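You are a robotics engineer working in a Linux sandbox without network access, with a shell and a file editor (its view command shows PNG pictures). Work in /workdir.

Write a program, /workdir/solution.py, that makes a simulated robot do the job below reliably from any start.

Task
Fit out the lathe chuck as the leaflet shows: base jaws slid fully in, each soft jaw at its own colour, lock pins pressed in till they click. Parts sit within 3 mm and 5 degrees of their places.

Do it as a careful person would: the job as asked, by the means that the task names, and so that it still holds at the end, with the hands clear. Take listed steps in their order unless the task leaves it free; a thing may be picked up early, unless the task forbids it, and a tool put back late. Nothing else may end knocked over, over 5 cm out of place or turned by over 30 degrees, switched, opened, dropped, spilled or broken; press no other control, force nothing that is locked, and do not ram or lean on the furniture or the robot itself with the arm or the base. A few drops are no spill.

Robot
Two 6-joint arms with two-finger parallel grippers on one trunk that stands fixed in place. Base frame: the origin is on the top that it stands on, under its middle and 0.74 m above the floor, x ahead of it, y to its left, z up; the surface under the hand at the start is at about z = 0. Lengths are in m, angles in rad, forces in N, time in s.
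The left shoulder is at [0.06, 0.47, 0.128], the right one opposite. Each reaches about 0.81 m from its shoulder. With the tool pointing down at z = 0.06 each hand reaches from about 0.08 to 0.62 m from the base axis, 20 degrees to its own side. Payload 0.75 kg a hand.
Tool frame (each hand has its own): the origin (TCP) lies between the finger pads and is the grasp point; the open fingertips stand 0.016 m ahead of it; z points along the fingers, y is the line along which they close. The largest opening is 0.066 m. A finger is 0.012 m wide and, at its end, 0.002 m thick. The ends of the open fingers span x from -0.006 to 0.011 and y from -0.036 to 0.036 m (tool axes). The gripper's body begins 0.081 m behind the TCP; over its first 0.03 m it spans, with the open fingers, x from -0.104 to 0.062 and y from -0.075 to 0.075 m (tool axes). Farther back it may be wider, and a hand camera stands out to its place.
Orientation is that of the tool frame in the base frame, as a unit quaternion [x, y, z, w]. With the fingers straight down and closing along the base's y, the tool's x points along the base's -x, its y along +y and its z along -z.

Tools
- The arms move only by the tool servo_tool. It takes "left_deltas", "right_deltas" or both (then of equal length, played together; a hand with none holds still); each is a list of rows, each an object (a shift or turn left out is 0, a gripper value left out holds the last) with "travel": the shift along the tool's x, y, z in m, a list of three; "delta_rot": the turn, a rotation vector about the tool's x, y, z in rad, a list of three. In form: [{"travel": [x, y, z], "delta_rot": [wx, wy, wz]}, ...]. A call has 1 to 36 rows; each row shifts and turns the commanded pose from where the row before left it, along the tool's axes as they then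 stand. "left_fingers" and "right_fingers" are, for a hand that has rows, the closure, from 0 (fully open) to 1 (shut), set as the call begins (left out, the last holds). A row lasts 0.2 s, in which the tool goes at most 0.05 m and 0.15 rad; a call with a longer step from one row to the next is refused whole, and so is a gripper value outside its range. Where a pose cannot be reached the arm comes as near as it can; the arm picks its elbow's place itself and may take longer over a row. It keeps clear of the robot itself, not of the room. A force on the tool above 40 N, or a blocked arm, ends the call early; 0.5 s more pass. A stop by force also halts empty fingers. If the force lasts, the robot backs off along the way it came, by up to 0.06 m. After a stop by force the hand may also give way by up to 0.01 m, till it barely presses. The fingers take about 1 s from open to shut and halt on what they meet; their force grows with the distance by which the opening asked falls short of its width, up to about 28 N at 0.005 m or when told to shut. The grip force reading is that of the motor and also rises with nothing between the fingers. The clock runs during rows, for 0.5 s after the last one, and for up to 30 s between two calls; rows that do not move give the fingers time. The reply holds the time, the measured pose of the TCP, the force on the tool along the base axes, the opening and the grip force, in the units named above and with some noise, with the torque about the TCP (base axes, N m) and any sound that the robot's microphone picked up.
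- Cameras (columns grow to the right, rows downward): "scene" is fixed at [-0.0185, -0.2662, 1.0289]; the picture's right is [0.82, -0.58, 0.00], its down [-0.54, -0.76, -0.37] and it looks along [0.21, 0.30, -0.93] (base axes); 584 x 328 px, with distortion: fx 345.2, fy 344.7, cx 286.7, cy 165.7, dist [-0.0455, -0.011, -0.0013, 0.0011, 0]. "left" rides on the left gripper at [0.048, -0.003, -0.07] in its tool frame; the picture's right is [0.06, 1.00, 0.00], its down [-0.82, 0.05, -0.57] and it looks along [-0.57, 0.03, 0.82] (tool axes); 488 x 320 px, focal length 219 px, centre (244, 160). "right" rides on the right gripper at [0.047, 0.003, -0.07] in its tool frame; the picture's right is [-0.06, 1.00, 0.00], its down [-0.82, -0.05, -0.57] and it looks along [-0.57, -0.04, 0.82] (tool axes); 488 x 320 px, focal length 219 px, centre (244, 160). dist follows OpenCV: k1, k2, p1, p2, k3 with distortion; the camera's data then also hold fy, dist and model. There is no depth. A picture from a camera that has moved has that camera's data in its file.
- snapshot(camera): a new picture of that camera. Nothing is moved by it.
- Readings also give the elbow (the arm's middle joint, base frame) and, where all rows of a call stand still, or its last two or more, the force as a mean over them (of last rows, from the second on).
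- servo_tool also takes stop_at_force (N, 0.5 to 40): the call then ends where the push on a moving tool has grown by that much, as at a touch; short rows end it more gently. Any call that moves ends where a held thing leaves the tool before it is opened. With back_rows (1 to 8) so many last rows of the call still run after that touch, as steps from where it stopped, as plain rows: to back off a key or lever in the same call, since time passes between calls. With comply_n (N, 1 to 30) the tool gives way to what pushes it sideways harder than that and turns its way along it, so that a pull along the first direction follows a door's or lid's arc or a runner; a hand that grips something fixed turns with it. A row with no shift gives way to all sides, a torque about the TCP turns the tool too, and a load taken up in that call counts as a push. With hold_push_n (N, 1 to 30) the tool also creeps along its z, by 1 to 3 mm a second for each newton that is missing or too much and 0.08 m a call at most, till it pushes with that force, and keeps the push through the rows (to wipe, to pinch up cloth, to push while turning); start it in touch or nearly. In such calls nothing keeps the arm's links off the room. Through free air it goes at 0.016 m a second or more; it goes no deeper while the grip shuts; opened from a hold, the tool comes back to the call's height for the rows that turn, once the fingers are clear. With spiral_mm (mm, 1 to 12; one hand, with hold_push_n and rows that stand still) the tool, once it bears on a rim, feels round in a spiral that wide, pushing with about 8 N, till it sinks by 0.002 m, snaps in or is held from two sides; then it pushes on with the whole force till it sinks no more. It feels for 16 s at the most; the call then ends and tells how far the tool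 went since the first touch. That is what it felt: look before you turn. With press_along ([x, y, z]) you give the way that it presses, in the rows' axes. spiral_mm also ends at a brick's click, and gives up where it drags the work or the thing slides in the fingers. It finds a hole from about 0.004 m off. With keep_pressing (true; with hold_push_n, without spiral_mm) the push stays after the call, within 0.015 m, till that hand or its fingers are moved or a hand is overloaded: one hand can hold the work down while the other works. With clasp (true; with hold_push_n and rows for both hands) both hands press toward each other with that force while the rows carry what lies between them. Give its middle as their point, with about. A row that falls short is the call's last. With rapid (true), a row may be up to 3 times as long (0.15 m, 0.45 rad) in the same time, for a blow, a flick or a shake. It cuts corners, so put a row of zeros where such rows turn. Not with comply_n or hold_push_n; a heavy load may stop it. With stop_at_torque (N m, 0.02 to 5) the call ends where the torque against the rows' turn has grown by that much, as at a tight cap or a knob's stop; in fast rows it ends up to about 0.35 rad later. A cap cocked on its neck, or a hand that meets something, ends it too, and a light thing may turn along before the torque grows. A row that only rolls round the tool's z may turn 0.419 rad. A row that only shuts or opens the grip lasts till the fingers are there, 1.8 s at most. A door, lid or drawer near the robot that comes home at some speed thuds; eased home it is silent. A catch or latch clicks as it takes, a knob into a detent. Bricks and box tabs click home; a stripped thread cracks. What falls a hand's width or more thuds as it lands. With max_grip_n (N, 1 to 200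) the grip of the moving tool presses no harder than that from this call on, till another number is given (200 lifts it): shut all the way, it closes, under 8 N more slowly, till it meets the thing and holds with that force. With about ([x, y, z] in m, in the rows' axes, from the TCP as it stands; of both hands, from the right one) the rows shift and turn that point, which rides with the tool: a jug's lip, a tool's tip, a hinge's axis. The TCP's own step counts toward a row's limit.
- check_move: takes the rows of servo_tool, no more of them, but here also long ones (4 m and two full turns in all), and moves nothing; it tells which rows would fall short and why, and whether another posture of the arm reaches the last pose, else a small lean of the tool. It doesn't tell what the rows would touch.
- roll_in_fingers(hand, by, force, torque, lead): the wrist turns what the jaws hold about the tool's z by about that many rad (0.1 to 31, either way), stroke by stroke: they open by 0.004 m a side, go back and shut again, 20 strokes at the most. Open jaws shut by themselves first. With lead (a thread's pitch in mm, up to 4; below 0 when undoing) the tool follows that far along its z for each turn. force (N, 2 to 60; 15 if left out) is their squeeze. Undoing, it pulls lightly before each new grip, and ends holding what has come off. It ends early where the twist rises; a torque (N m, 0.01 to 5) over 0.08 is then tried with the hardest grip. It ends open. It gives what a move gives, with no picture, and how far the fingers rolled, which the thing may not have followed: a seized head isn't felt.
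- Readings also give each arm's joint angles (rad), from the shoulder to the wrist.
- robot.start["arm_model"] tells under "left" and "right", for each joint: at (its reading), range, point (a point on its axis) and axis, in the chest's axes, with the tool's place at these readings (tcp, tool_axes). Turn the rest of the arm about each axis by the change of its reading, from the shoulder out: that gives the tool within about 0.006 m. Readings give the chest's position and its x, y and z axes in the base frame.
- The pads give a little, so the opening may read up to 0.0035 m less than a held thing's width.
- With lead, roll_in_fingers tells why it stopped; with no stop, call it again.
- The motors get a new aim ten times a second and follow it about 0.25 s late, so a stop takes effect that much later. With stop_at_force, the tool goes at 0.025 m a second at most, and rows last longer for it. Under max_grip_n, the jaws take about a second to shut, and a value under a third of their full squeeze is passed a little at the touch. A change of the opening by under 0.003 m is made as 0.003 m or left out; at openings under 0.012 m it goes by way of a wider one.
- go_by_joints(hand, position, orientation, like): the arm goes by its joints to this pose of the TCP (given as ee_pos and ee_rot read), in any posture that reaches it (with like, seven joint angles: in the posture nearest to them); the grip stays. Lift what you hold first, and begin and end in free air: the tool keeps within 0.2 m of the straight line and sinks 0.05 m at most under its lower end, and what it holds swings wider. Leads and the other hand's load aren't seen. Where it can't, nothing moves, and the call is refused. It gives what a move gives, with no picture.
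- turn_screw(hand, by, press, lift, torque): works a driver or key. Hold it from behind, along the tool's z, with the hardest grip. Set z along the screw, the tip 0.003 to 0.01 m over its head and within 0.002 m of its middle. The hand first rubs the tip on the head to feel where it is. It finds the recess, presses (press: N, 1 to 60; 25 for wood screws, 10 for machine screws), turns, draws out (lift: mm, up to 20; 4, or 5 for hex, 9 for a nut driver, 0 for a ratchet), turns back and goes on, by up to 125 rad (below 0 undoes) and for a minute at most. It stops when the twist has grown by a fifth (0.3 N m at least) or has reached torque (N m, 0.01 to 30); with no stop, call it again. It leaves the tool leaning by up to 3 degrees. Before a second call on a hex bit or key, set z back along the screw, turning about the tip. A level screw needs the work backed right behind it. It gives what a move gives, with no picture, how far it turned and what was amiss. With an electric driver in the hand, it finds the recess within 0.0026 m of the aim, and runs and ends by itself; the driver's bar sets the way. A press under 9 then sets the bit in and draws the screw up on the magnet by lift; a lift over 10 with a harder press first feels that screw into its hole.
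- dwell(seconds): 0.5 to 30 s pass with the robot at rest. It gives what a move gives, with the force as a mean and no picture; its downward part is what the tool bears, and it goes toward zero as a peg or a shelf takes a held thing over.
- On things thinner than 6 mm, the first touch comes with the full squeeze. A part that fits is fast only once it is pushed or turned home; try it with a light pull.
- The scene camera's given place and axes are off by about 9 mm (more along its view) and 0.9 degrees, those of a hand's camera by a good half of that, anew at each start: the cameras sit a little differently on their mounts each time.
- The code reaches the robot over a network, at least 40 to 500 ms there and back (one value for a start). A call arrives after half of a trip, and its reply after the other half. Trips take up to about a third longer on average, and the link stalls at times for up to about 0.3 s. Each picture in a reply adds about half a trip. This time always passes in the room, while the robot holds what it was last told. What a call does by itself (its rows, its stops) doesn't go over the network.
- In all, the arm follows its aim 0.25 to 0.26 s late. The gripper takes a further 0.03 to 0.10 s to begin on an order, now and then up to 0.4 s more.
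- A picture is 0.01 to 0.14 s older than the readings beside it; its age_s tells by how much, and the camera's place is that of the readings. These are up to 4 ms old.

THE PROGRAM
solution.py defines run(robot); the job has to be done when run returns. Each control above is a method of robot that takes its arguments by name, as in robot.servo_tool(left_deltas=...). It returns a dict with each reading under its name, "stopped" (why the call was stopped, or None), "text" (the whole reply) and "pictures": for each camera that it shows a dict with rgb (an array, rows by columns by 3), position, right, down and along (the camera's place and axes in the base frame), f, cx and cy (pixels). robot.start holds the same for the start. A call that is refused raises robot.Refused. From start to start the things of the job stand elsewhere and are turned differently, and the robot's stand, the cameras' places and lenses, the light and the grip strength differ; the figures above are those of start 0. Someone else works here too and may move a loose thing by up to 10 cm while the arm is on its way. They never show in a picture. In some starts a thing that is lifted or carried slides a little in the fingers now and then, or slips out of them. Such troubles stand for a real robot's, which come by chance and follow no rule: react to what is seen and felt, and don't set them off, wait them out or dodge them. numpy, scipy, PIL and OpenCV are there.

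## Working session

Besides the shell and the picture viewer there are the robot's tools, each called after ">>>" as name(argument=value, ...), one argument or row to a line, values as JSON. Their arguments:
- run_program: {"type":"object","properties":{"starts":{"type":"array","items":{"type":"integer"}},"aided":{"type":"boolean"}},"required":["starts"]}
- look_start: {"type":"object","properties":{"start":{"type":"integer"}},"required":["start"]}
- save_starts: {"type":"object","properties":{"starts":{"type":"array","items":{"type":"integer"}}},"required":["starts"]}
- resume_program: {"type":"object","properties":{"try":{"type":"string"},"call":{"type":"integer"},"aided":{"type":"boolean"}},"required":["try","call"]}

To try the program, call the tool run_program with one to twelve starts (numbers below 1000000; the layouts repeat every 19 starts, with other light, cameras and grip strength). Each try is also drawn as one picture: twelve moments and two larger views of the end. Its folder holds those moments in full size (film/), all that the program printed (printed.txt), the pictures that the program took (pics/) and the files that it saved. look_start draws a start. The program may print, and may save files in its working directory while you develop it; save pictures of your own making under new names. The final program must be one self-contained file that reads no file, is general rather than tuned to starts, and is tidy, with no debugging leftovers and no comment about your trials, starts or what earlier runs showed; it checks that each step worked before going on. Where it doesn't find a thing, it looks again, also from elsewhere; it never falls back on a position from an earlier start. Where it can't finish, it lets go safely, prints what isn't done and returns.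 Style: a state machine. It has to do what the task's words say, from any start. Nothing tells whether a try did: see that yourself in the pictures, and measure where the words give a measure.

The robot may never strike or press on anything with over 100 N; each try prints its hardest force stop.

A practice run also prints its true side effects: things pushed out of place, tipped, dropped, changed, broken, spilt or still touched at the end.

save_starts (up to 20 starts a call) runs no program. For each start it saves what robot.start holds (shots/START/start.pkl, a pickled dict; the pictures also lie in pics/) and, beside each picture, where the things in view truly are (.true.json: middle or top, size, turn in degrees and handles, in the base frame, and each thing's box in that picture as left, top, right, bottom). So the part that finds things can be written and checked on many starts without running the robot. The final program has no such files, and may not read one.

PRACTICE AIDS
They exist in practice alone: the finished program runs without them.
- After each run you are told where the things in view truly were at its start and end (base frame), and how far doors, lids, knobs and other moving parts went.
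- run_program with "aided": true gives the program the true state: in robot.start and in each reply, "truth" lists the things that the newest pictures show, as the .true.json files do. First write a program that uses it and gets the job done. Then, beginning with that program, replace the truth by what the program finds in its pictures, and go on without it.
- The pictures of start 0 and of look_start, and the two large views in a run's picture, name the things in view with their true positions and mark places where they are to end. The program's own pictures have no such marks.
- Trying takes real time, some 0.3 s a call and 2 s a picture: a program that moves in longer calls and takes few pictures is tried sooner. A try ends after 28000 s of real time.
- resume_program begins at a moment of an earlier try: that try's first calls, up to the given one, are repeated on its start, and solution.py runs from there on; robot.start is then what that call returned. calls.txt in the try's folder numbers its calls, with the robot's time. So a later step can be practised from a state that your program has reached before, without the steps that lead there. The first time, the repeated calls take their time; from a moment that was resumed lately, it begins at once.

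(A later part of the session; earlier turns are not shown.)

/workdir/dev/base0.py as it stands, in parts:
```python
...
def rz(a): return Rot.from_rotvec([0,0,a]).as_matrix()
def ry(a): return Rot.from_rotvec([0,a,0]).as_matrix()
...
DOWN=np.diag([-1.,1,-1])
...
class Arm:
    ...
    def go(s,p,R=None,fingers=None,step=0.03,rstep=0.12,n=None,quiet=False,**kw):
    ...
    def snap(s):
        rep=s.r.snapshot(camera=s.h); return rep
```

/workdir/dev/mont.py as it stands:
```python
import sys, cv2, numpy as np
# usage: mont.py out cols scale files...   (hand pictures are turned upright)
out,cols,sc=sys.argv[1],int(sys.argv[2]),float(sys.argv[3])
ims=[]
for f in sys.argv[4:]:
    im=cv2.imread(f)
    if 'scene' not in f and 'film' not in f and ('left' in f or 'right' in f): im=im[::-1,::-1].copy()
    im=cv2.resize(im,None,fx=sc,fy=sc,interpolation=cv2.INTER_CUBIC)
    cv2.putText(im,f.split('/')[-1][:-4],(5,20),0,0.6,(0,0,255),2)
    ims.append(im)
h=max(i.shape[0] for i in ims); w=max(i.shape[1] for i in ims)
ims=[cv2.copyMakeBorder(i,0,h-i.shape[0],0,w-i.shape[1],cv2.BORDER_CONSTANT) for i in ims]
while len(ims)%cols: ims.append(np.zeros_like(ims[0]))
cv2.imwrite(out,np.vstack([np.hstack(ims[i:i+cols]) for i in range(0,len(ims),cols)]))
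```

View /workdir/view/a.png

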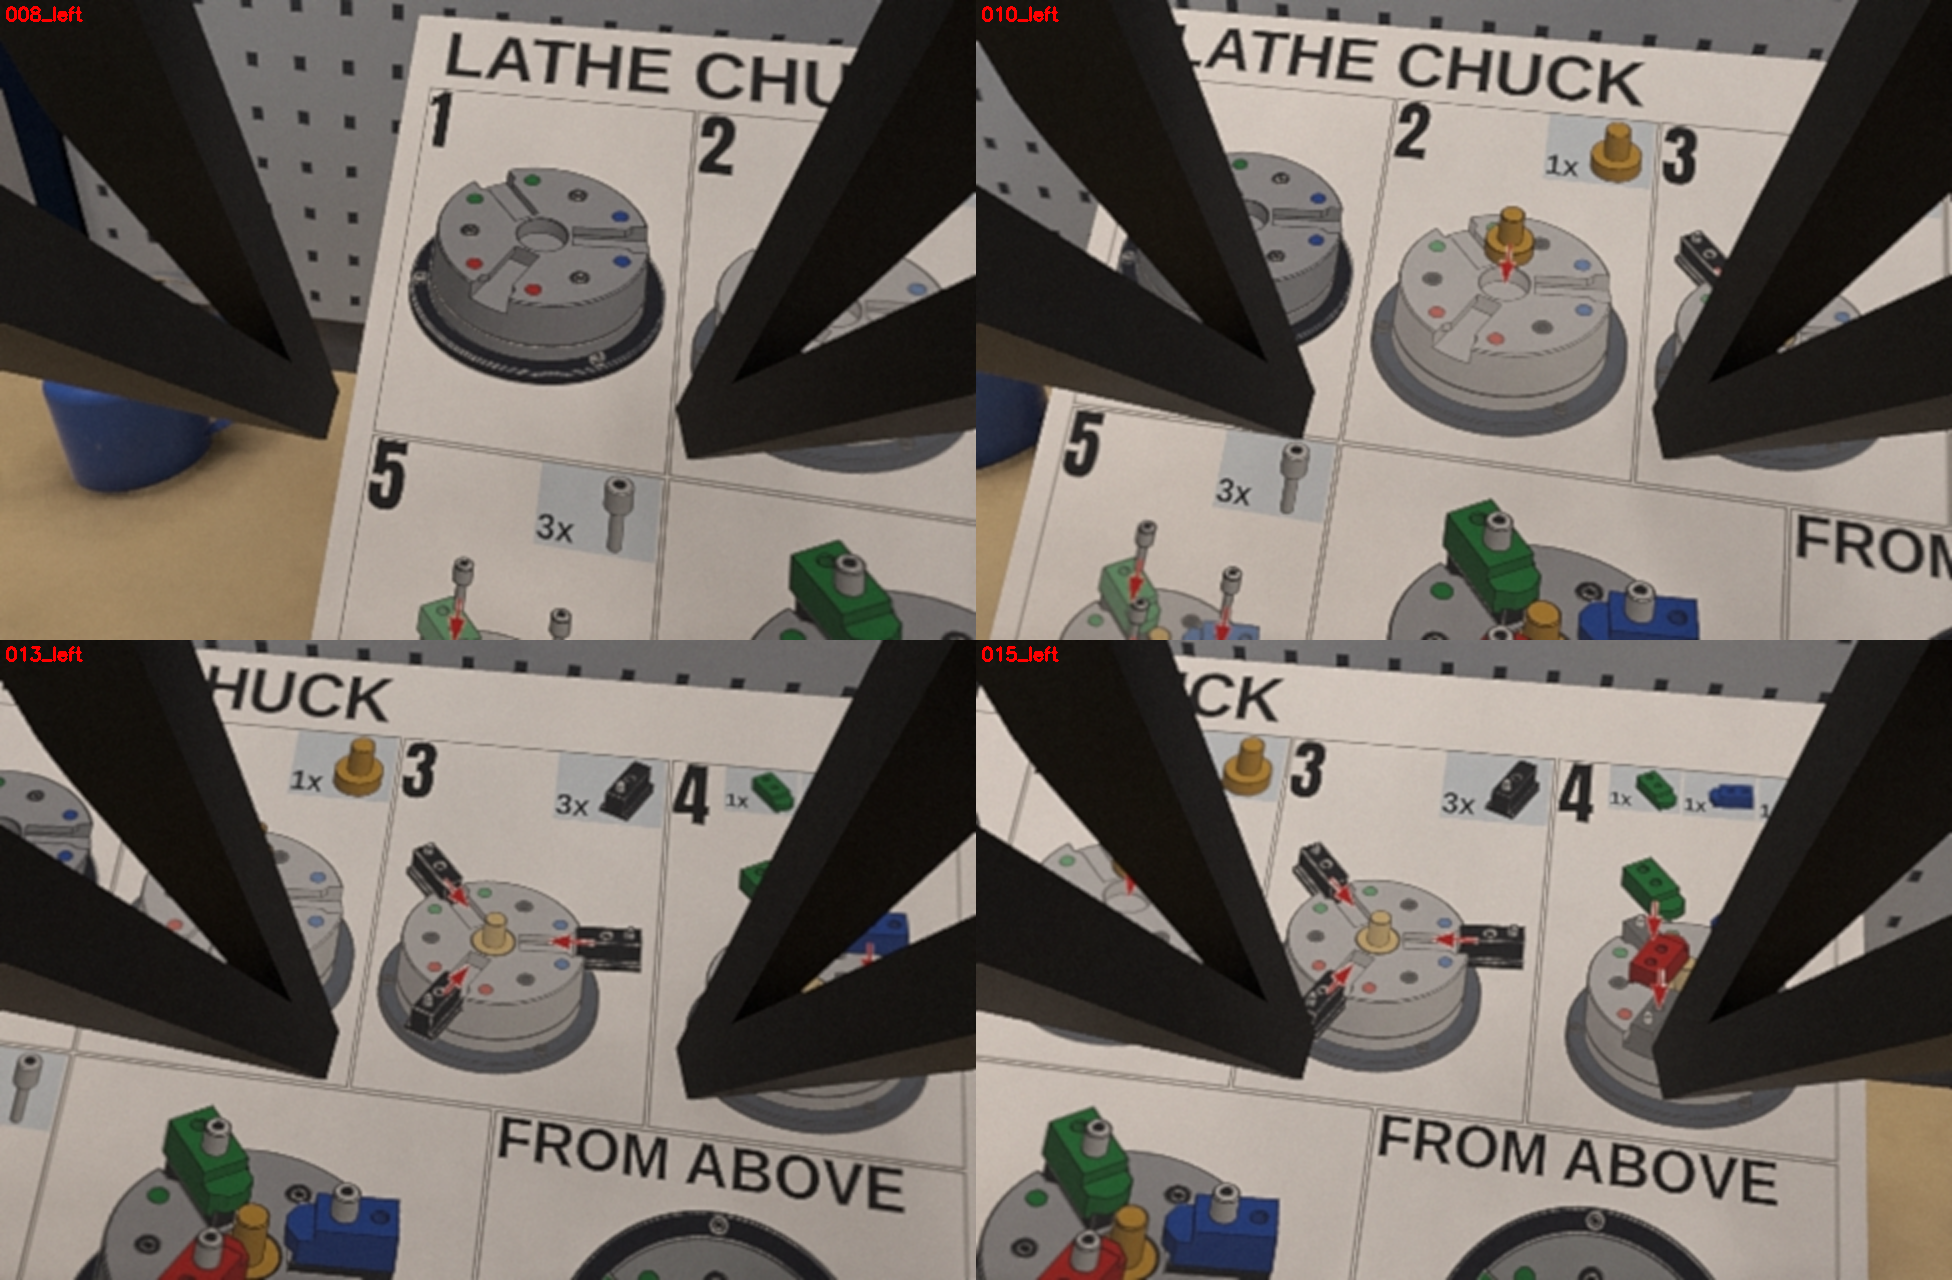

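View /workdir/view/b.png

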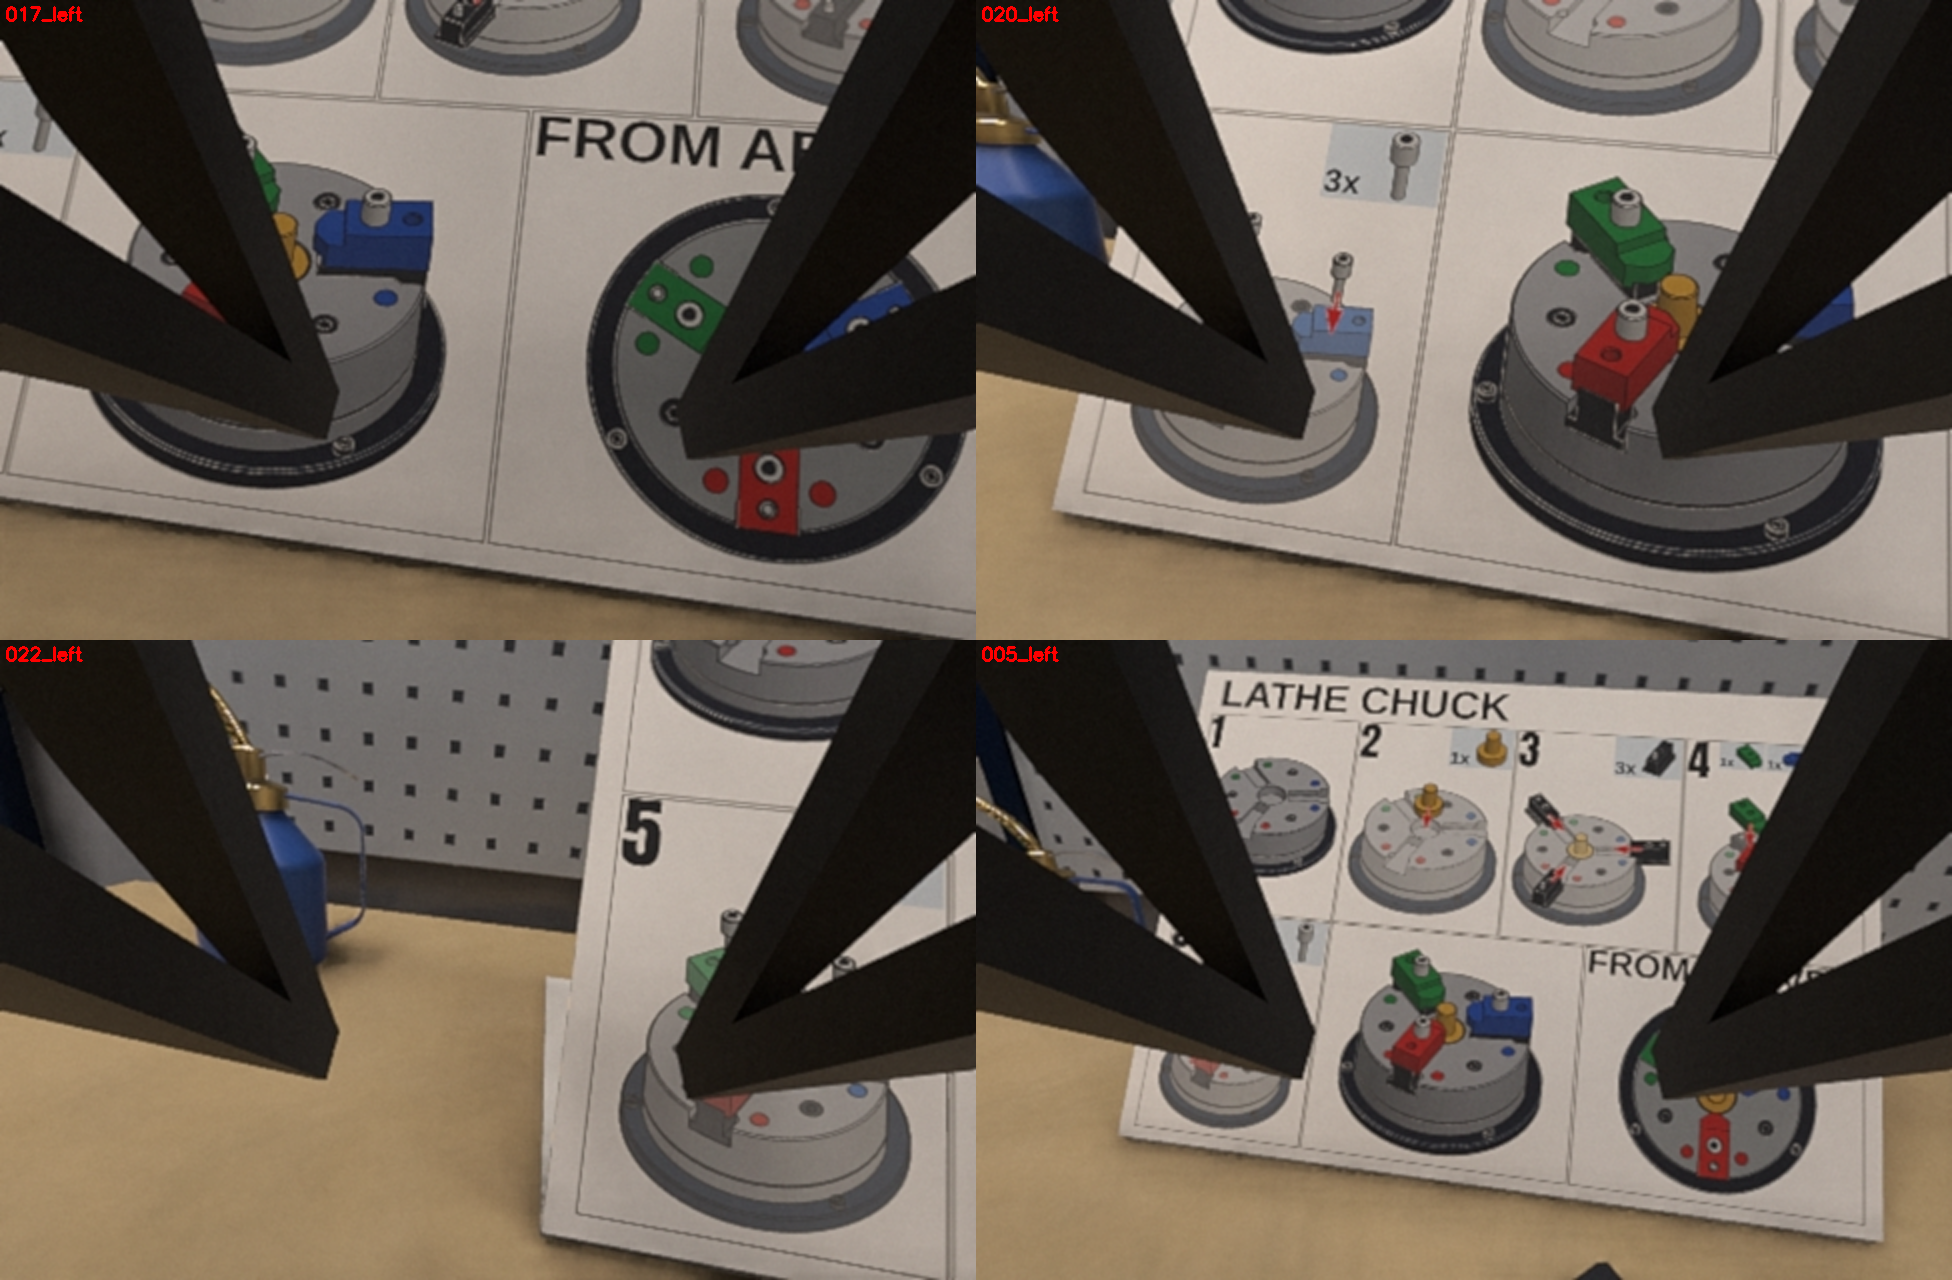

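```bash
cd /workdir
cat > dev/cam.py <<'E'
import numpy as np, cv2, json
class Cam:
    def __init__(s,d):
        s.p=np.array(d['position'],float); R=np.array([d['right'],d['down'],d['along']],float).T
        u,_,v=np.linalg.svd(R); s.R=u@v
        s.K=np.array([[d['f'],0,d['cx']],[0,d.get('fy',d['f']),d['cy']],[0,0,1.]]); s.dist=np.array(d.get('dist',[0,0,0,0,0]),float)
    def ray(s,uv):
        n=cv2.undistortPoints(np.array(uv,float).reshape(-1,1,2),s.K,s.dist).reshape(-1,2)
        return np.c_[n,np.ones(len(n))]@s.R.T
    def hit(s,uv,z):
        r=s.ray(uv); return s.p+r*((z-s.p[2])/r[:,2])[:,None]
    def proj(s,P):
        q=(np.asarray(P,float).reshape(-1,3)-s.p)@s.R
        return cv2.projectPoints(q,np.zeros(3),np.zeros(3),s.K,s.dist)[0].reshape(-1,2)
E
cat > dev/t.py <<'E'
import sys; sys.path.insert(0,'dev')
from cam import *; import pickle
px={0:(305,172),1:(883-584,160),2:(1507-1168,183),3:(316,471-328),4:(826-584,476-328),5:(1495-1168,497-328),6:(289,801-656),7:(902-584,830-656),8:(1486-1168,812-656),
9:(272,154),10:(911-584,153),11:(1460-1168,128),12:(299,480-328),13:(811-584,481-328),14:(1465-1168,487-328),15:(338,802-656),16:(866-584,848-656),17:(1445-1168,803-656)}
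tiles=[]
for s,uv in px.items():
    d=pickle.load(open(f'shots/{s}/start.pkl','rb'))['pictures']['scene']; c=Cam(d)
    P=c.hit(uv,0.06)[0]; print(s,P.round(3), 'L %.3f R %.3f'%(np.hypot(P[0]-.06,P[1]-.47),np.hypot(P[0]-.06,P[1]+.47)))
    g=np.mgrid[0.12:-0.12:240j,0.12:-0.12:240j].reshape(2,-1).T
    m=c.proj(np.c_[g+P[:2],np.full(len(g),0.06)]).reshape(240,240,2).astype(np.float32)
    tiles.append(cv2.remap(d['rgb'][:,:,::-1],m,None,cv2.INTER_CUBIC))
cv2.imwrite('view/a.png',np.vstack([np.hstack(tiles[i*6:i*6+6]) for i in range(3)]))
E
python3 dev/t.py
```

```text
0 [0.239 0.003 0.06 ] L 0.500 R 0.506
1 [ 0.237 -0.012  0.06 ] L 0.514 R 0.491
2 [0.301 0.048 0.06 ] L 0.486 R 0.571
3 [ 0.229 -0.006  0.06 ] L 0.505 R 0.493
4 [0.185 0.038 0.06 ] L 0.449 R 0.524
5 [ 0.297 -0.057  0.06 ] L 0.578 R 0.476
6 [0.296 0.03  0.06 ] L 0.499 R 0.553
7 [0.194 0.055 0.06 ] L 0.437 R 0.542
8 [ 0.282 -0.01   0.06 ] L 0.529 R 0.510
9 [ 0.226 -0.016  0.06 ] L 0.513 R 0.483
10 [0.293 0.051 0.06 ] L 0.480 R 0.570
11 [0.31  0.038 0.06 ] L 0.499 R 0.567
12 [0.287 0.05  0.06 ] L 0.478 R 0.567
13 [0.178 0.151 0.06 ] L 0.340 R 0.632
14 [0.275 0.056 0.06 ] L 0.467 R 0.568
15 [ 0.292 -0.02   0.06 ] L 0.542 R 0.506
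16 [0.274 0.013 0.06 ] L 0.505 R 0.528
17 [0.303 0.103 0.06 ] L 0.440 R 0.622
```

View /workdir/view/a.png

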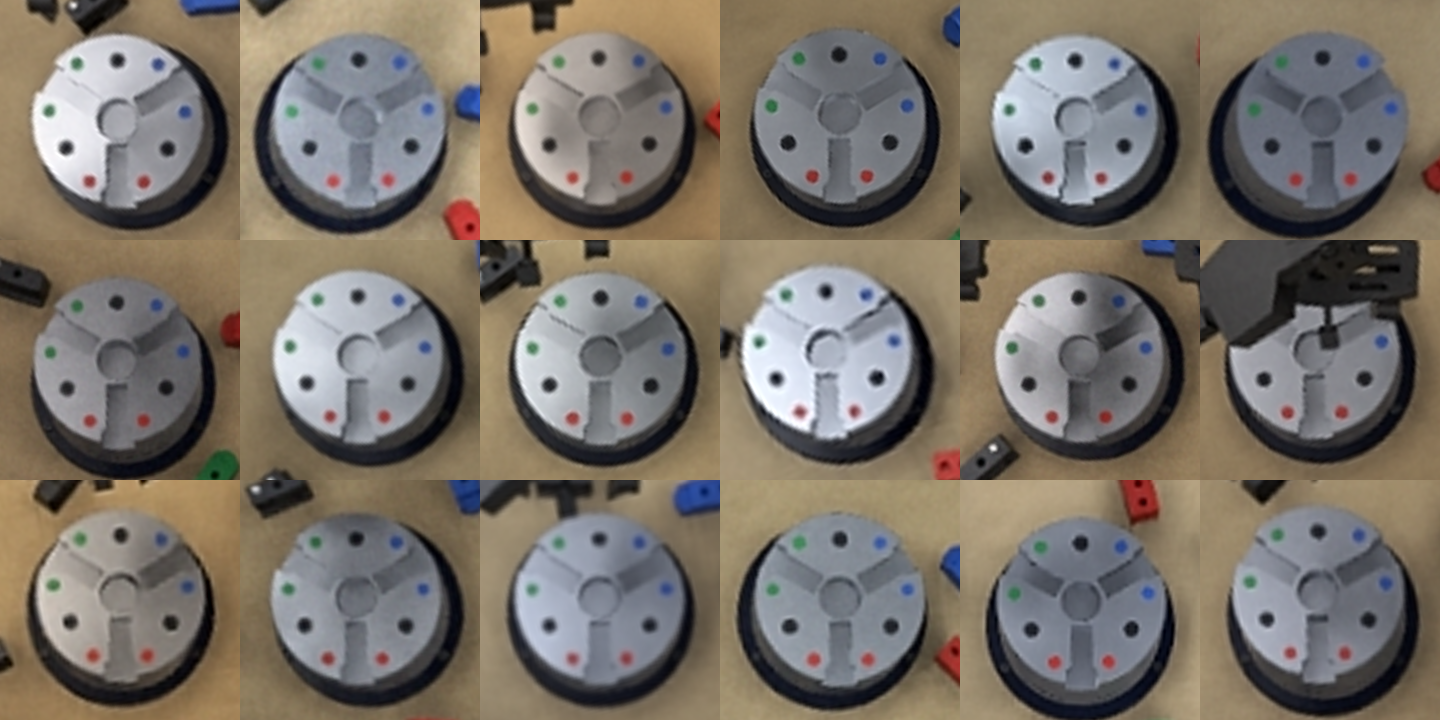

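```bash
cd /workdir; cat > dev/t.py <<'E'
import pickle, numpy as np
np.set_printoptions(precision=4, suppress=True, linewidth=160)
from scipy.spatial.transform import Rotation as Rot
for s in (0,1,5,9,13):
  d=pickle.load(open(f'shots/{s}/start.pkl','rb'))
  for h in ('left','right'):
    m=d['arm_model'][h]
    q=np.array(m['at']); P=np.array(m['point']); A=np.array(m['axis'])
    # bring to zero pose
    R=np.eye(3); t=np.zeros(3); pts=[];axs=[]
    for i in range(7):
        pts.append(R@P[i]+t); axs.append(R@A[i])
        if np.linalg.norm(A[i])>0:
            Ri=Rot.from_rotvec(-q[i]*A[i]/np.linalg.norm(A[i])).as_matrix()
            t=R@(P[i]-Ri@P[i])+t; R=R@Ri
    if s in(0,1): print(h,np.c_[np.array(pts),np.array(axs)])
    print(R@m['tcp']+t, (R@np.array(m['tool_axes']).T).round(3).tolist())
    c=d['pictures'][h]; Rt=Rot.from_quat(d[h+'_ee_rot']).as_matrix()
    print('   cam',Rt.T@(c['position']-d[h+'_ee_pos']),(Rt.T@np.array([c['right'],c['down'],c['along']]).T).T.round(3).tolist())
E
python3 dev/t.py
```

```text
left [[ 0.06    0.47   -0.048   0.      0.     -1.    ]
 [ 0.06    0.47    0.     -0.      1.      0.    ]
 [ 0.06    0.47    0.      0.      0.      0.    ]
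 [ 0.1195  0.47    0.3    -0.      1.      0.    ]
 [ 0.1195  0.47    0.5    -0.      0.0001 -1.    ]
 [ 0.1195  0.47    0.6001 -0.0001  1.0001  0.    ]
 [ 0.1195  0.47    0.7049 -0.      0.0001 -1.    ]]
[0.1195 0.47   0.7999] [[1.0, 0.001, -0.001], [-0.001, 1.0, -0.0], [0.001, 0.0, 1.0]]
   cam [ 0.0478 -0.0018 -0.0699] [[0.06, 0.998, -0.001], [-0.818, 0.049, -0.573], [-0.572, 0.035, 0.82]]
right [[ 0.06   -0.47   -0.048   0.      0.      1.    ]
 [ 0.06   -0.47    0.     -0.0001  1.0001  0.    ]
 [ 0.06   -0.47    0.      0.      0.      0.    ]
 [ 0.1196 -0.47    0.3    -0.0001  1.0001  0.    ]
 [ 0.1195 -0.47    0.5     0.0001 -0.      0.9999]
 [ 0.1196 -0.47    0.6    -0.0001  1.     -0.    ]
 [ 0.1196 -0.47    0.7047  0.0001 -0.0001  1.    ]]
[ 0.1194 -0.47    0.7997] [[1.0, -0.001, -0.001], [0.001, 1.0, -0.0], [0.001, 0.0, 1.0]]
   cam [ 0.0476  0.0029 -0.0692] [[-0.061, 0.998, -0.001], [-0.818, -0.05, -0.573], [-0.572, -0.034, 0.819]]
left [[ 0.06    0.47   -0.048   0.      0.     -1.    ]
 [ 0.06    0.47    0.      0.0001  1.      0.    ]
 [ 0.06    0.47    0.      0.      0.      0.    ]
 [ 0.1195  0.47    0.3     0.0001  1.      0.    ]
 [ 0.1196  0.47    0.5    -0.0001  0.     -1.0001]
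 [ 0.1196  0.47    0.6     0.0001  1.      0.    ]
 [ 0.1196  0.47    0.7047 -0.0001  0.0001 -1.    ]]
[0.1195 0.47   0.7997] [[1.0, 0.001, -0.001], [-0.001, 1.0, -0.0], [0.001, 0.0, 1.0]]
   cam [ 0.0465 -0.0028 -0.0703] [[0.061, 0.998, 0.001], [-0.817, 0.05, -0.574], [-0.573, 0.034, 0.819]]
right [[ 0.06   -0.47   -0.048   0.      0.      1.    ]
 [ 0.06   -0.47    0.     -0.      0.9999  0.    ]
 [ 0.06   -0.47    0.      0.      0.      0.    ]
 [ 0.1196 -0.47    0.3001 -0.      0.9999 -0.    ]
 [ 0.1196 -0.47    0.5001  0.0001 -0.      1.    ]
 [ 0.1196 -0.47    0.6001 -0.      1.     -0.    ]
 [ 0.1197 -0.47    0.7048  0.     -0.      1.    ]]
[ 0.1195 -0.47    0.7998] [[1.0, -0.001, -0.001], [0.001, 1.0, -0.0], [0.001, 0.0, 1.0]]
   cam [ 0.0475  0.0032 -0.0692] [[-0.06, 0.998, 0.002], [-0.816, -0.048, -0.576], [-0.575, -0.037, 0.817]]
[0.1194 0.47   0.7998] [[1.0, 0.001, -0.001], [-0.001, 1.0, -0.0], [0.001, 0.0, 1.0]]
   cam [ 0.048  -0.0026 -0.07  ] [[0.061, 0.998, -0.002], [-0.816, 0.048, -0.576], [-0.574, 0.037, 0.818]]
[ 0.1195 -0.47    0.7998] [[1.0, -0.001, -0.001], [0.001, 1.0, -0.0], [0.001, 0.0, 1.0]]
   cam [ 0.0473  0.0021 -0.0688] [[-0.059, 0.998, -0.003], [-0.817, -0.05, -0.574], [-0.573, -0.031, 0.819]]
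[0.1194 0.47   0.7997] [[1.0, 0.001, -0.001], [-0.001, 1.0, 0.0], [0.001, -0.0, 1.0]]
   cam [ 0.0479 -0.0024 -0.0699] [[0.06, 0.998, 0.001], [-0.816, 0.05, -0.576], [-0.575, 0.034, 0.817]]
[ 0.1194 -0.47    0.7998] [[1.0, -0.001, -0.001], [0.001, 1.0, 0.0], [0.001, -0.0, 1.0]]
   cam [ 0.0472  0.0025 -0.0689] [[-0.059, 0.998, -0.0], [-0.816, -0.048, -0.576], [-0.575, -0.034, 0.817]]
[0.1195 0.4701 0.7998] [[1.0, 0.001, -0.001], [-0.001, 1.0, -0.0], [0.001, -0.0, 1.0]]
   cam [ 0.047  -0.0037 -0.0704] [[0.061, 0.998, 0.001], [-0.816, 0.05, -0.576], [-0.575, 0.035, 0.817]]
[ 0.1194 -0.4701  0.7997] [[1.0, -0.001, -0.001], [0.001, 1.0, 0.0], [0.001, 0.0, 1.0]]
   cam [ 0.0471  0.0031 -0.0686] [[-0.059, 0.998, 0.001], [-0.816, -0.048, -0.576], [-0.574, -0.035, 0.818]]
```

```bash
cd /workdir; cat >> dev/base0.py <<'E'
SH={'left':np.array([0.06,0.47,0.128]),'right':np.array([0.06,-0.47,0.128])}
def ik(hand,p,R):
    w=np.asarray(p)-0.2*R[:,2]-SH[hand]
    q1=np.arctan2(w[1],w[0]); r=np.hypot(w[0],w[1]); d=np.hypot(r,w[2])
    a,b=np.hypot(0.0595,0.3),0.3
    if d>a+b-0.002: return None
    off=np.arctan2(0.0595,0.3)
    bend=np.arccos((d*d-a*a-b*b)/(2*a*b))
    up=np.arctan2(r,w[2])-np.arctan2(b*np.sin(bend),a+b*np.cos(bend))
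    q2=up-off; q4=bend+off
    M=(rz(q1)@ry(q2+q4)).T@R
    q6=np.arccos(np.clip(M[2,2],-1,1)); q5=np.arctan2(M[1,2],M[0,2]); q7=np.arctan2(M[2,1],-M[2,0])
    return np.array([q1,q2,q4,q5,q6,q7])
def okq(q): return q is not None and abs(q[0])<3 and -1.78<q[1]<1.19 and q[2]<3.05 and abs(q[3])<3 and q[4]<2.17 and abs(q[5])<3.0
CAMT=np.array([0.0475,0,-0.07])
def tool(yaw,pitch): return rz(yaw*D)@ry(-pitch*D)@DOWN
def look(P,dist,yaw,pitch,off=14):
    R=tool(yaw,pitch); d=R@np.array([-np.sin(off*D),0,np.cos(off*D)])
    return np.asarray(P)-d*dist-R@CAMT,R
def pathok(h,p0,R0,p1,R1):
    w=Rot.from_matrix(R0.T@R1).as_rotvec(); last=None
    for t in np.linspace(0,1,25):
        q=ik(h,p0+(p1-p0)*t,R0@Rot.from_rotvec(w*t).as_matrix())
        if not okq(q): return False
        if last is not None and np.abs(q-last).max()>1: return False
        last=q
    return True
LOG=[]
def shot(A,tag=''):
    rep=A.snap(); pic=rep['pictures'][A.h]
    LOG.append(dict(tag=tag,hand=A.h,pic=pic,p=A.p.copy(),R=A.R.copy(),q=A.rep[A.h+'_joint angles'],w=A.rep[A.h+'_gripper_width']))
    pickle.dump(LOG,open('log.pkl','wb'))
def visit(A,P,dist,yaw,pitch,tag,off=14,zmin=0.03,fingers=None):
    p,R=look(P,dist,yaw,pitch,off)
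    low=min((p+R@np.array(c))[2] for c in ([0,0,.016],[.062,0,-.081],[-.104,0,-.081],[-.104,0,-.13]))
    if low<zmin or not pathok(A.h,A.cp,A.cR,p,R): print('skip',tag,yaw,pitch,p,low,ik(A.h,p,R)); return
    A.go(p,R,fingers=fingers); A.go(p,R,quiet=True); shot(A,tag)
E
cat > dev/e2.py <<'E'
def run(robot):
    L=Arm(robot,'left'); Q=Arm(robot,'right')
    C=np.array([0.239,0.003,0.06])
    print(ik('left',L.p,L.R),L.rep['left_joint angles'],ik('right',Q.p,Q.R),Q.rep['right_joint angles'])
    Q.go([0.3,-0.42,0.3],DOWN)
    for dist,yaw,pitch in ((0.2,0,0),(0.2,-60,0),(0.2,-120,0),(0.16,-120,20),(0.18,-120,40),(0.18,-60,30),(0.18,0,30),(0.18,0,45),(0.18,60,0),(0.18,60,-10)):
        visit(L,C,dist,yaw,pitch,'chuck',off=20,zmin=0.08)
    L.go([0.2,0.15,0.2],tool(0,0))
    M=C+0.075*np.array([.5,.866,0])
    L.go([0.27,0.15,0.18],tool(-120,0))
    for dist,yaw,pitch in ((0.11,-120,0),(0.11,-120,30),(0.11,-120,45),(0.11,-90,45)):
        visit(L,M,dist,yaw,pitch,'mouth',zmin=0.05)
    L.go([0.25,0.2,0.18],tool(-90,0))
    B=np.array([0.285,0.251,0.02])
    for dist,yaw,pitch in ((0.125,-119,0),(0.12,-119,40),(0.12,-75,40),(0.12,-29,45),(0.125,-29,0),(0.125,15,10),(0.125,61,0)):
        visit(L,B,dist,yaw,pitch,'base',zmin=0.045)
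    L.go([0.25,0.33,0.15],tool(0,0))
    S=np.array([0.271,0.352,0.022])
    for dist,yaw,pitch in ((0.13,0,0),(0.13,0,45)):
        visit(L,S,dist,yaw,pitch,'stop',zmin=0.045)
    L.go([0.28,0.35,0.2],tool(0,0))
    Q.go([0.22,-0.25,0.2],tool(0,0))
    J=np.array([0.222,-0.232,0.012])
    for dist,yaw,pitch in ((0.12,-2,0),(0.12,-2,40),(0.12,45,25),(0.12,88,0),(0.12,135,0),(0.12,178,0)):
        visit(Q,J,dist,yaw,pitch,'soft',zmin=0.042)
    Q.go([0.24,-0.3,0.15],tool(90,0))
    T=np.array([0.255,-0.305,0.035])
    for dist,yaw,pitch in ((0.15,90,0),(0.13,45,20),(0.13,0,0)):
        visit(Q,T,dist,yaw,pitch,'stand',zmin=0.05)
    P=np.array([0.301,-0.365,0.007])
    for dist,yaw,pitch in ((0.11,0,0),(0.11,-45,10),(0.11,-90,0),(0.11,-90,30)):
        visit(Q,P,dist,yaw,pitch,'pin',zmin=0.02)
    Q.go([0.3,-0.3,0.2],tool(0,0))
    # look at the other gripper
    L.go([0.27,0.05,0.2],tool(0,0))
    for yaw in (90,):
        visit(Q,np.array([0.27,0.05,0.25]),0.25,yaw,55,'grip',off=25)
    L.go([0.27,0.05,0.2],tool(-90,0)); shot(Q,'grip')
    L.go([0.27,0.05,0.2],tool(-90,0),fingers=1,n=6); shot(Q,'grip'); shot(L,'shut')
    L.go([0.27,0.05,0.2],tool(-90,0),fingers=0.5,n=6); shot(Q,'grip'); shot(L,'half')
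E
cat dev/base0.py dev/e2.py > solution.py
```

```text
(no output)
```

>>> run_program(
  starts=[0],
)

```text
start 0: the program ran to its end; ended at 169 s after 126 calls; force stops 0; side effects: none; picture: runs/004_start0/film.png
truly, at the start (base frame, m): brass work stop middle [0.271, 0.352, 0.022], turned -129.0 degrees; base jaw middle [0.102, 0.142, 0.02], turned -148.0 degrees; red soft jaw middle [0.222, -0.232, 0.012], turned -92.0 degrees; base jaw middle [0.285, 0.251, 0.02], turned -29.0 degrees; blue soft jaw middle [0.39, -0.081, 0.012], turned -85.0 degrees; base jaw middle [0.381, 0.039, 0.02], turned 127.0 degrees; green soft jaw middle [0.115, -0.141, 0.012], turned -3.0 degrees; lock pin middle [0.108, -0.31, 0.007], turned -164.0 degrees; lock pin middle [0.242, -0.399, 0.007], turned 159.0 degrees; lock pin middle [0.301, -0.365, 0.007], turned -71.0 degrees; leaflet middle [0.552, 0.076, 0.133], turned -91.0 degrees; black pin stand middle [0.255, -0.305, 0.02], turned -90.0 degrees
truly, at the end (base frame, m): brass work stop middle [0.271, 0.352, 0.022], turned -129.0 degrees; base jaw middle [0.102, 0.142, 0.02], turned -148.0 degrees; red soft jaw middle [0.222, -0.232, 0.012], turned -92.0 degrees; base jaw middle [0.285, 0.251, 0.02], turned -29.0 degrees; base jaw middle [0.381, 0.039, 0.02], turned 127.0 degrees; green soft jaw middle [0.115, -0.141, 0.012], turned -3.0 degrees; lock pin middle [0.108, -0.31, 0.007], turned -164.0 degrees; lock pin middle [0.242, -0.399, 0.007], turned 159.0 degrees; leaflet middle [0.552, 0.076, 0.133], turned -91.0 degrees; black pin stand middle [0.256, -0.305, 0.02], turned -90.0 degrees
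] w 0.0661 None []
go right t 104.5 cmd [ 0.22   -0.234   0.0619] err [-2.8596 -5.0596 -4.1903] rot [-1.3961  0.0502  0.0021] F [-0.3, 0.4, -1.1] w 0.0661 None []
go right t 108.4 cmd [ 0.2226 -0.2135  0.0584] err [ 0.3554 -2.6581  0.3645] rot [ 0.3212 -0.1677 -0.7549] F [-1.3, -1.5, 0.0] w 0.0661 None []
go right t 112.1 cmd [ 0.2089 -0.2189  0.0584] err [ 2.0598 -0.0598 -1.1355] rot [-0.6174  0.0075 -0.6895] F [0.8, 2.7, -0.1] w 0.0661 None []
go right t 115.8 cmd [ 0.2035 -0.2314  0.0584] err [ 0.3581  0.6554 -1.3355] rot [-0.5728  0.01   -0.0624] F [0.9, 0.6, -0.3] w 0.0661 None []
go right t 120.7 cmd [ 0.24 -0.3   0.15] err [-1.  -0.3 -5.3] rot [-0.5673  0.4052  0.1621] F [0.6, 0.2, -2.0] w 0.0661 None []
go right t 121.9 cmd [ 0.255  -0.2938  0.1105] err [0.1    0.7883 1.6556] rot [ 0.081  -0.4052  0.1621] F [-0.6, -0.3, 1.3] w 0.0661 None []
go right t 126.0 cmd [ 0.2521 -0.3079  0.0932] err [ 0.1121 -0.9879 -0.7424] rot [-0.2064  0.3582 -0.0185] F [1.8, 0.6, -0.7] w 0.0661 None []
go right t 129.9 cmd [ 0.2711 -0.305   0.0911] err [-1.8502 -1.5    -1.0384] rot [ 0.     -0.4584  0.2292] F [-2.1, -0.7, -0.7] w 0.0661 None []
go right t 133.0 cmd [ 0.3219 -0.365   0.0437] err [-8.5886 14.2    11.9675] rot [ 1.4906 -0.8026  3.6691] F [-18.9, -0.9, 33.4] w 0.0661 None []
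go right t 137.2 cmd [ 0.311  -0.375   0.0468] err [-6.3358 14.5358 10.0983] rot [ 1.6576 -0.3619  4.0017] F [0.6, 0.6, -0.6] w 0.0661 None []
go right t 140.9 cmd [ 0.301  -0.3859  0.0437] err [-5.     14.1886 10.3675] rot [ 1.5399 -0.7294  4.6197] F [1.2, 0.8, -1.3] w 0.0661 None []
go right t 144.2 cmd [ 0.301  -0.3647  0.0493] err [-10.2     12.5238  11.6444] rot [ 1.9072 -0.7841  3.6507] F [-1.5, -1.7, -0.8] w 0.0661 None []
go right t 149.3 cmd [ 0.3 -0.3  0.2] err [-16.    8.1  10.1] rot [ 1.0319 -0.688   3.7838] F [0.1, -1.1, -1.3] w 0.0661 None []
go left t 152.3 cmd [0.27 0.05 0.2 ] err [-1.4  1.3  1. ] rot [-0.2292  0.     -0.3438] F [-2.1, 3.5, -2.5] w 0.0661 None []
go right t 156.2 cmd [ 0.27   -0.1116  0.2922] err [-29.       0.6164  13.1286] rot [ 0.6679 -1.0714  3.4622] F [-1.7, -1.6, -1.9] w 0.0661 None []
go left t 161.3 cmd [0.27 0.05 0.2 ] err [-1.3  2.4  0.4] rot [0.1621 0.     0.3242] F [-1.4, 2.5, -1.8] w 0.0661 None []
go left t 164.6 cmd [0.27 0.05 0.2 ] err [-0.9  1.   0.7] rot [-0.081  -0.2431 -0.    ] F [-0.9, 1.6, -1.5] w 0.0 None []
go left t 167.9 cmd [0.27 0.05 0.2 ] err [-1.   1.   0.8] rot [-0.081  -0.2431 -0.    ] F [-0.6, 0.5, -1.5] w 0.033 None []
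```

```bash
cd /workdir; cat > dev/lmont.py <<'E'
import sys, cv2, numpy as np, pickle
# usage: lmont.py log.pkl out cols scale idx...
L=pickle.load(open(sys.argv[1],'rb')); out,cols,sc=sys.argv[2],int(sys.argv[3]),float(sys.argv[4])
ims=[]
for i in map(int,sys.argv[5:]):
    im=L[i]['pic']['rgb'][::-1,::-1,::-1]
    g=255*(im/255.)**0.7
    im=cv2.resize(g.astype(np.uint8),None,fx=sc,fy=sc,interpolation=cv2.INTER_CUBIC)
    cv2.putText(im,f"{i} {L[i]['tag']}",(5,20),0,0.6,(0,0,255),2); ims.append(im)
while len(ims)%cols: ims.append(np.zeros_like(ims[0]))
cv2.imwrite(out,np.vstack([np.hstack(ims[i:i+cols]) for i in range(0,len(ims),cols)]))
E
grep -v '^go' runs/004_start0/printed.txt; python3 -c "
import pickle
L=pickle.load(open('runs/004_start0/log.pkl','rb')); print([(i,l['tag']) for i,l in enumerate(L)])"; python3 dev/lmont.py runs/004_start0/log.pkl view/a.png 4 1 0 1 2 3 4 5 6 7 8 9 10 11
```

```text
[-1.0885  0.5677  0.6233  0.0004  1.9685 -1.0844] [1.087, 0.565, 0.0, 0.628, 0.002, 1.965, 1.084] [ 0.6301 -0.1746  1.3552 -0.0002  1.971   0.6281] [0.63, -0.175, 0.0, 1.356, 0.002, 1.972, 0.628]
skip base -29 45 [0.2677 0.2606 0.0659] 0.05458095791352442 [-1.033  -0.3104  2.7268  1.5384  0.3637 -1.9263]
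[(0, 'chuck'), (1, 'chuck'), (2, 'chuck'), (3, 'chuck'), (4, 'chuck'), (5, 'chuck'), (6, 'chuck'), (7, 'chuck'), (8, 'chuck'), (9, 'chuck'), (10, 'mouth'), (11, 'mouth'), (12, 'mouth'), (13, 'mouth'), (14, 'base'), (15, 'base'), (16, 'base'), (17, 'base'), (18, 'base'), (19, 'base'), (20, 'stop'), (21, 'stop'), (22, 'soft'), (23, 'soft'), (24, 'soft'), (25, 'soft'), (26, 'soft'), (27, 'soft'), (28, 'stand'), (29, 'stand'), (30, 'stand'), (31, 'pin'), (32, 'pin'), (33, 'pin'), (34, 'pin'), (35, 'grip'), (36, 'grip'), (37, 'grip'), (38, 'shut'), (39, 'grip'), (40, 'half')]
```

View /workdir/view/a.png

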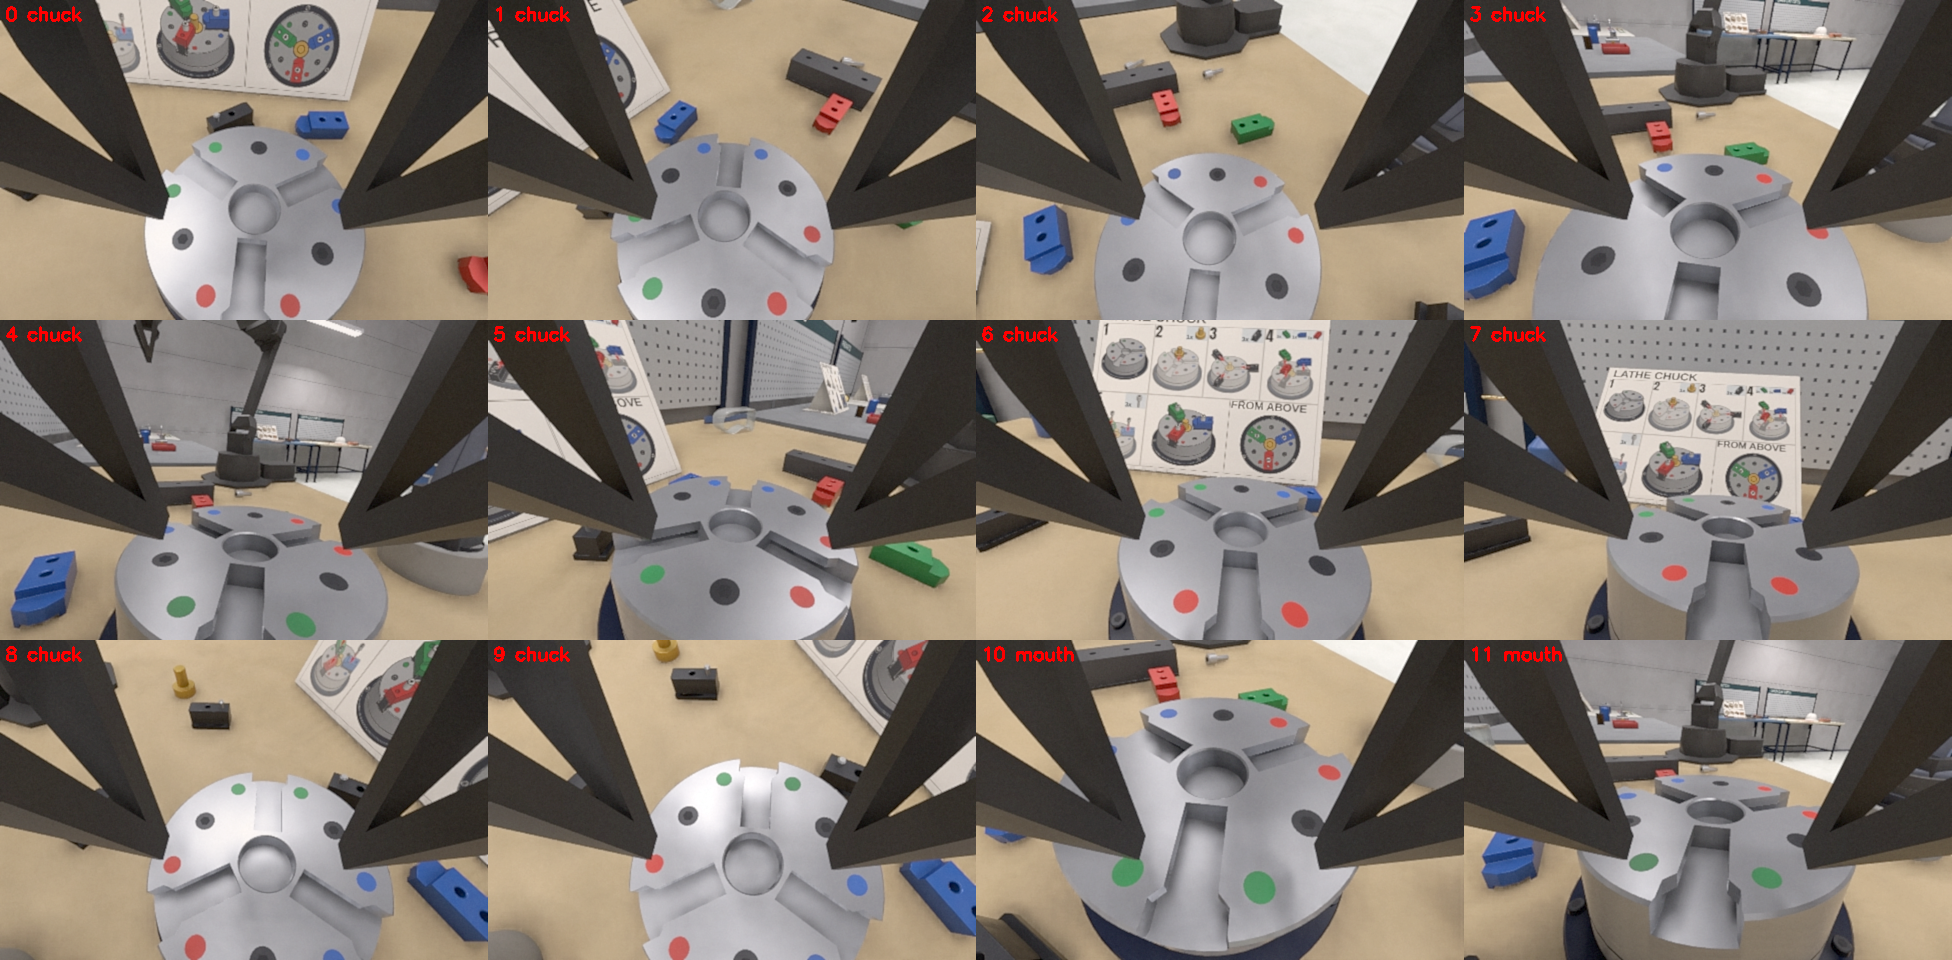

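```bash
cd /workdir; cat > dev/crop.py <<'E'
import sys, cv2, numpy as np, pickle
# usage: crop.py log.pkl out cols scale gamma x0 y0 x1 y1 idx...   (upright coordinates)
L=pickle.load(open(sys.argv[1],'rb')); out,cols,sc,gm=sys.argv[2],int(sys.argv[3]),float(sys.argv[4]),float(sys.argv[5])
x0,y0,x1,y1=map(int,sys.argv[6:10]); ims=[]
for i in map(int,sys.argv[10:]):
    im=L[i]['pic']['rgb'][::-1,::-1,::-1][y0:y1,x0:x1]
    g=255*(im/255.)**gm
    im=cv2.resize(g.astype(np.uint8),None,fx=sc,fy=sc,interpolation=cv2.INTER_CUBIC)
    cv2.putText(im,f"{i} {L[i]['tag']}",(5,20),0,0.6,(0,0,255),2); ims.append(im)
while len(ims)%cols: ims.append(np.zeros_like(ims[0]))
cv2.imwrite(out,np.vstack([np.hstack(ims[i:i+cols]) for i in range(0,len(ims),cols)]))
E
G=runs/004_start0/log.pkl; python3 dev/crop.py $G view/a.png 2 4 0.8 140 150 340 320 10 11 12 13;  python3 dev/crop.py $G view/b.png 3 3.5 0.5 160 170 340 320 14 15 16 17 18 19
```

```text
(no output)
```

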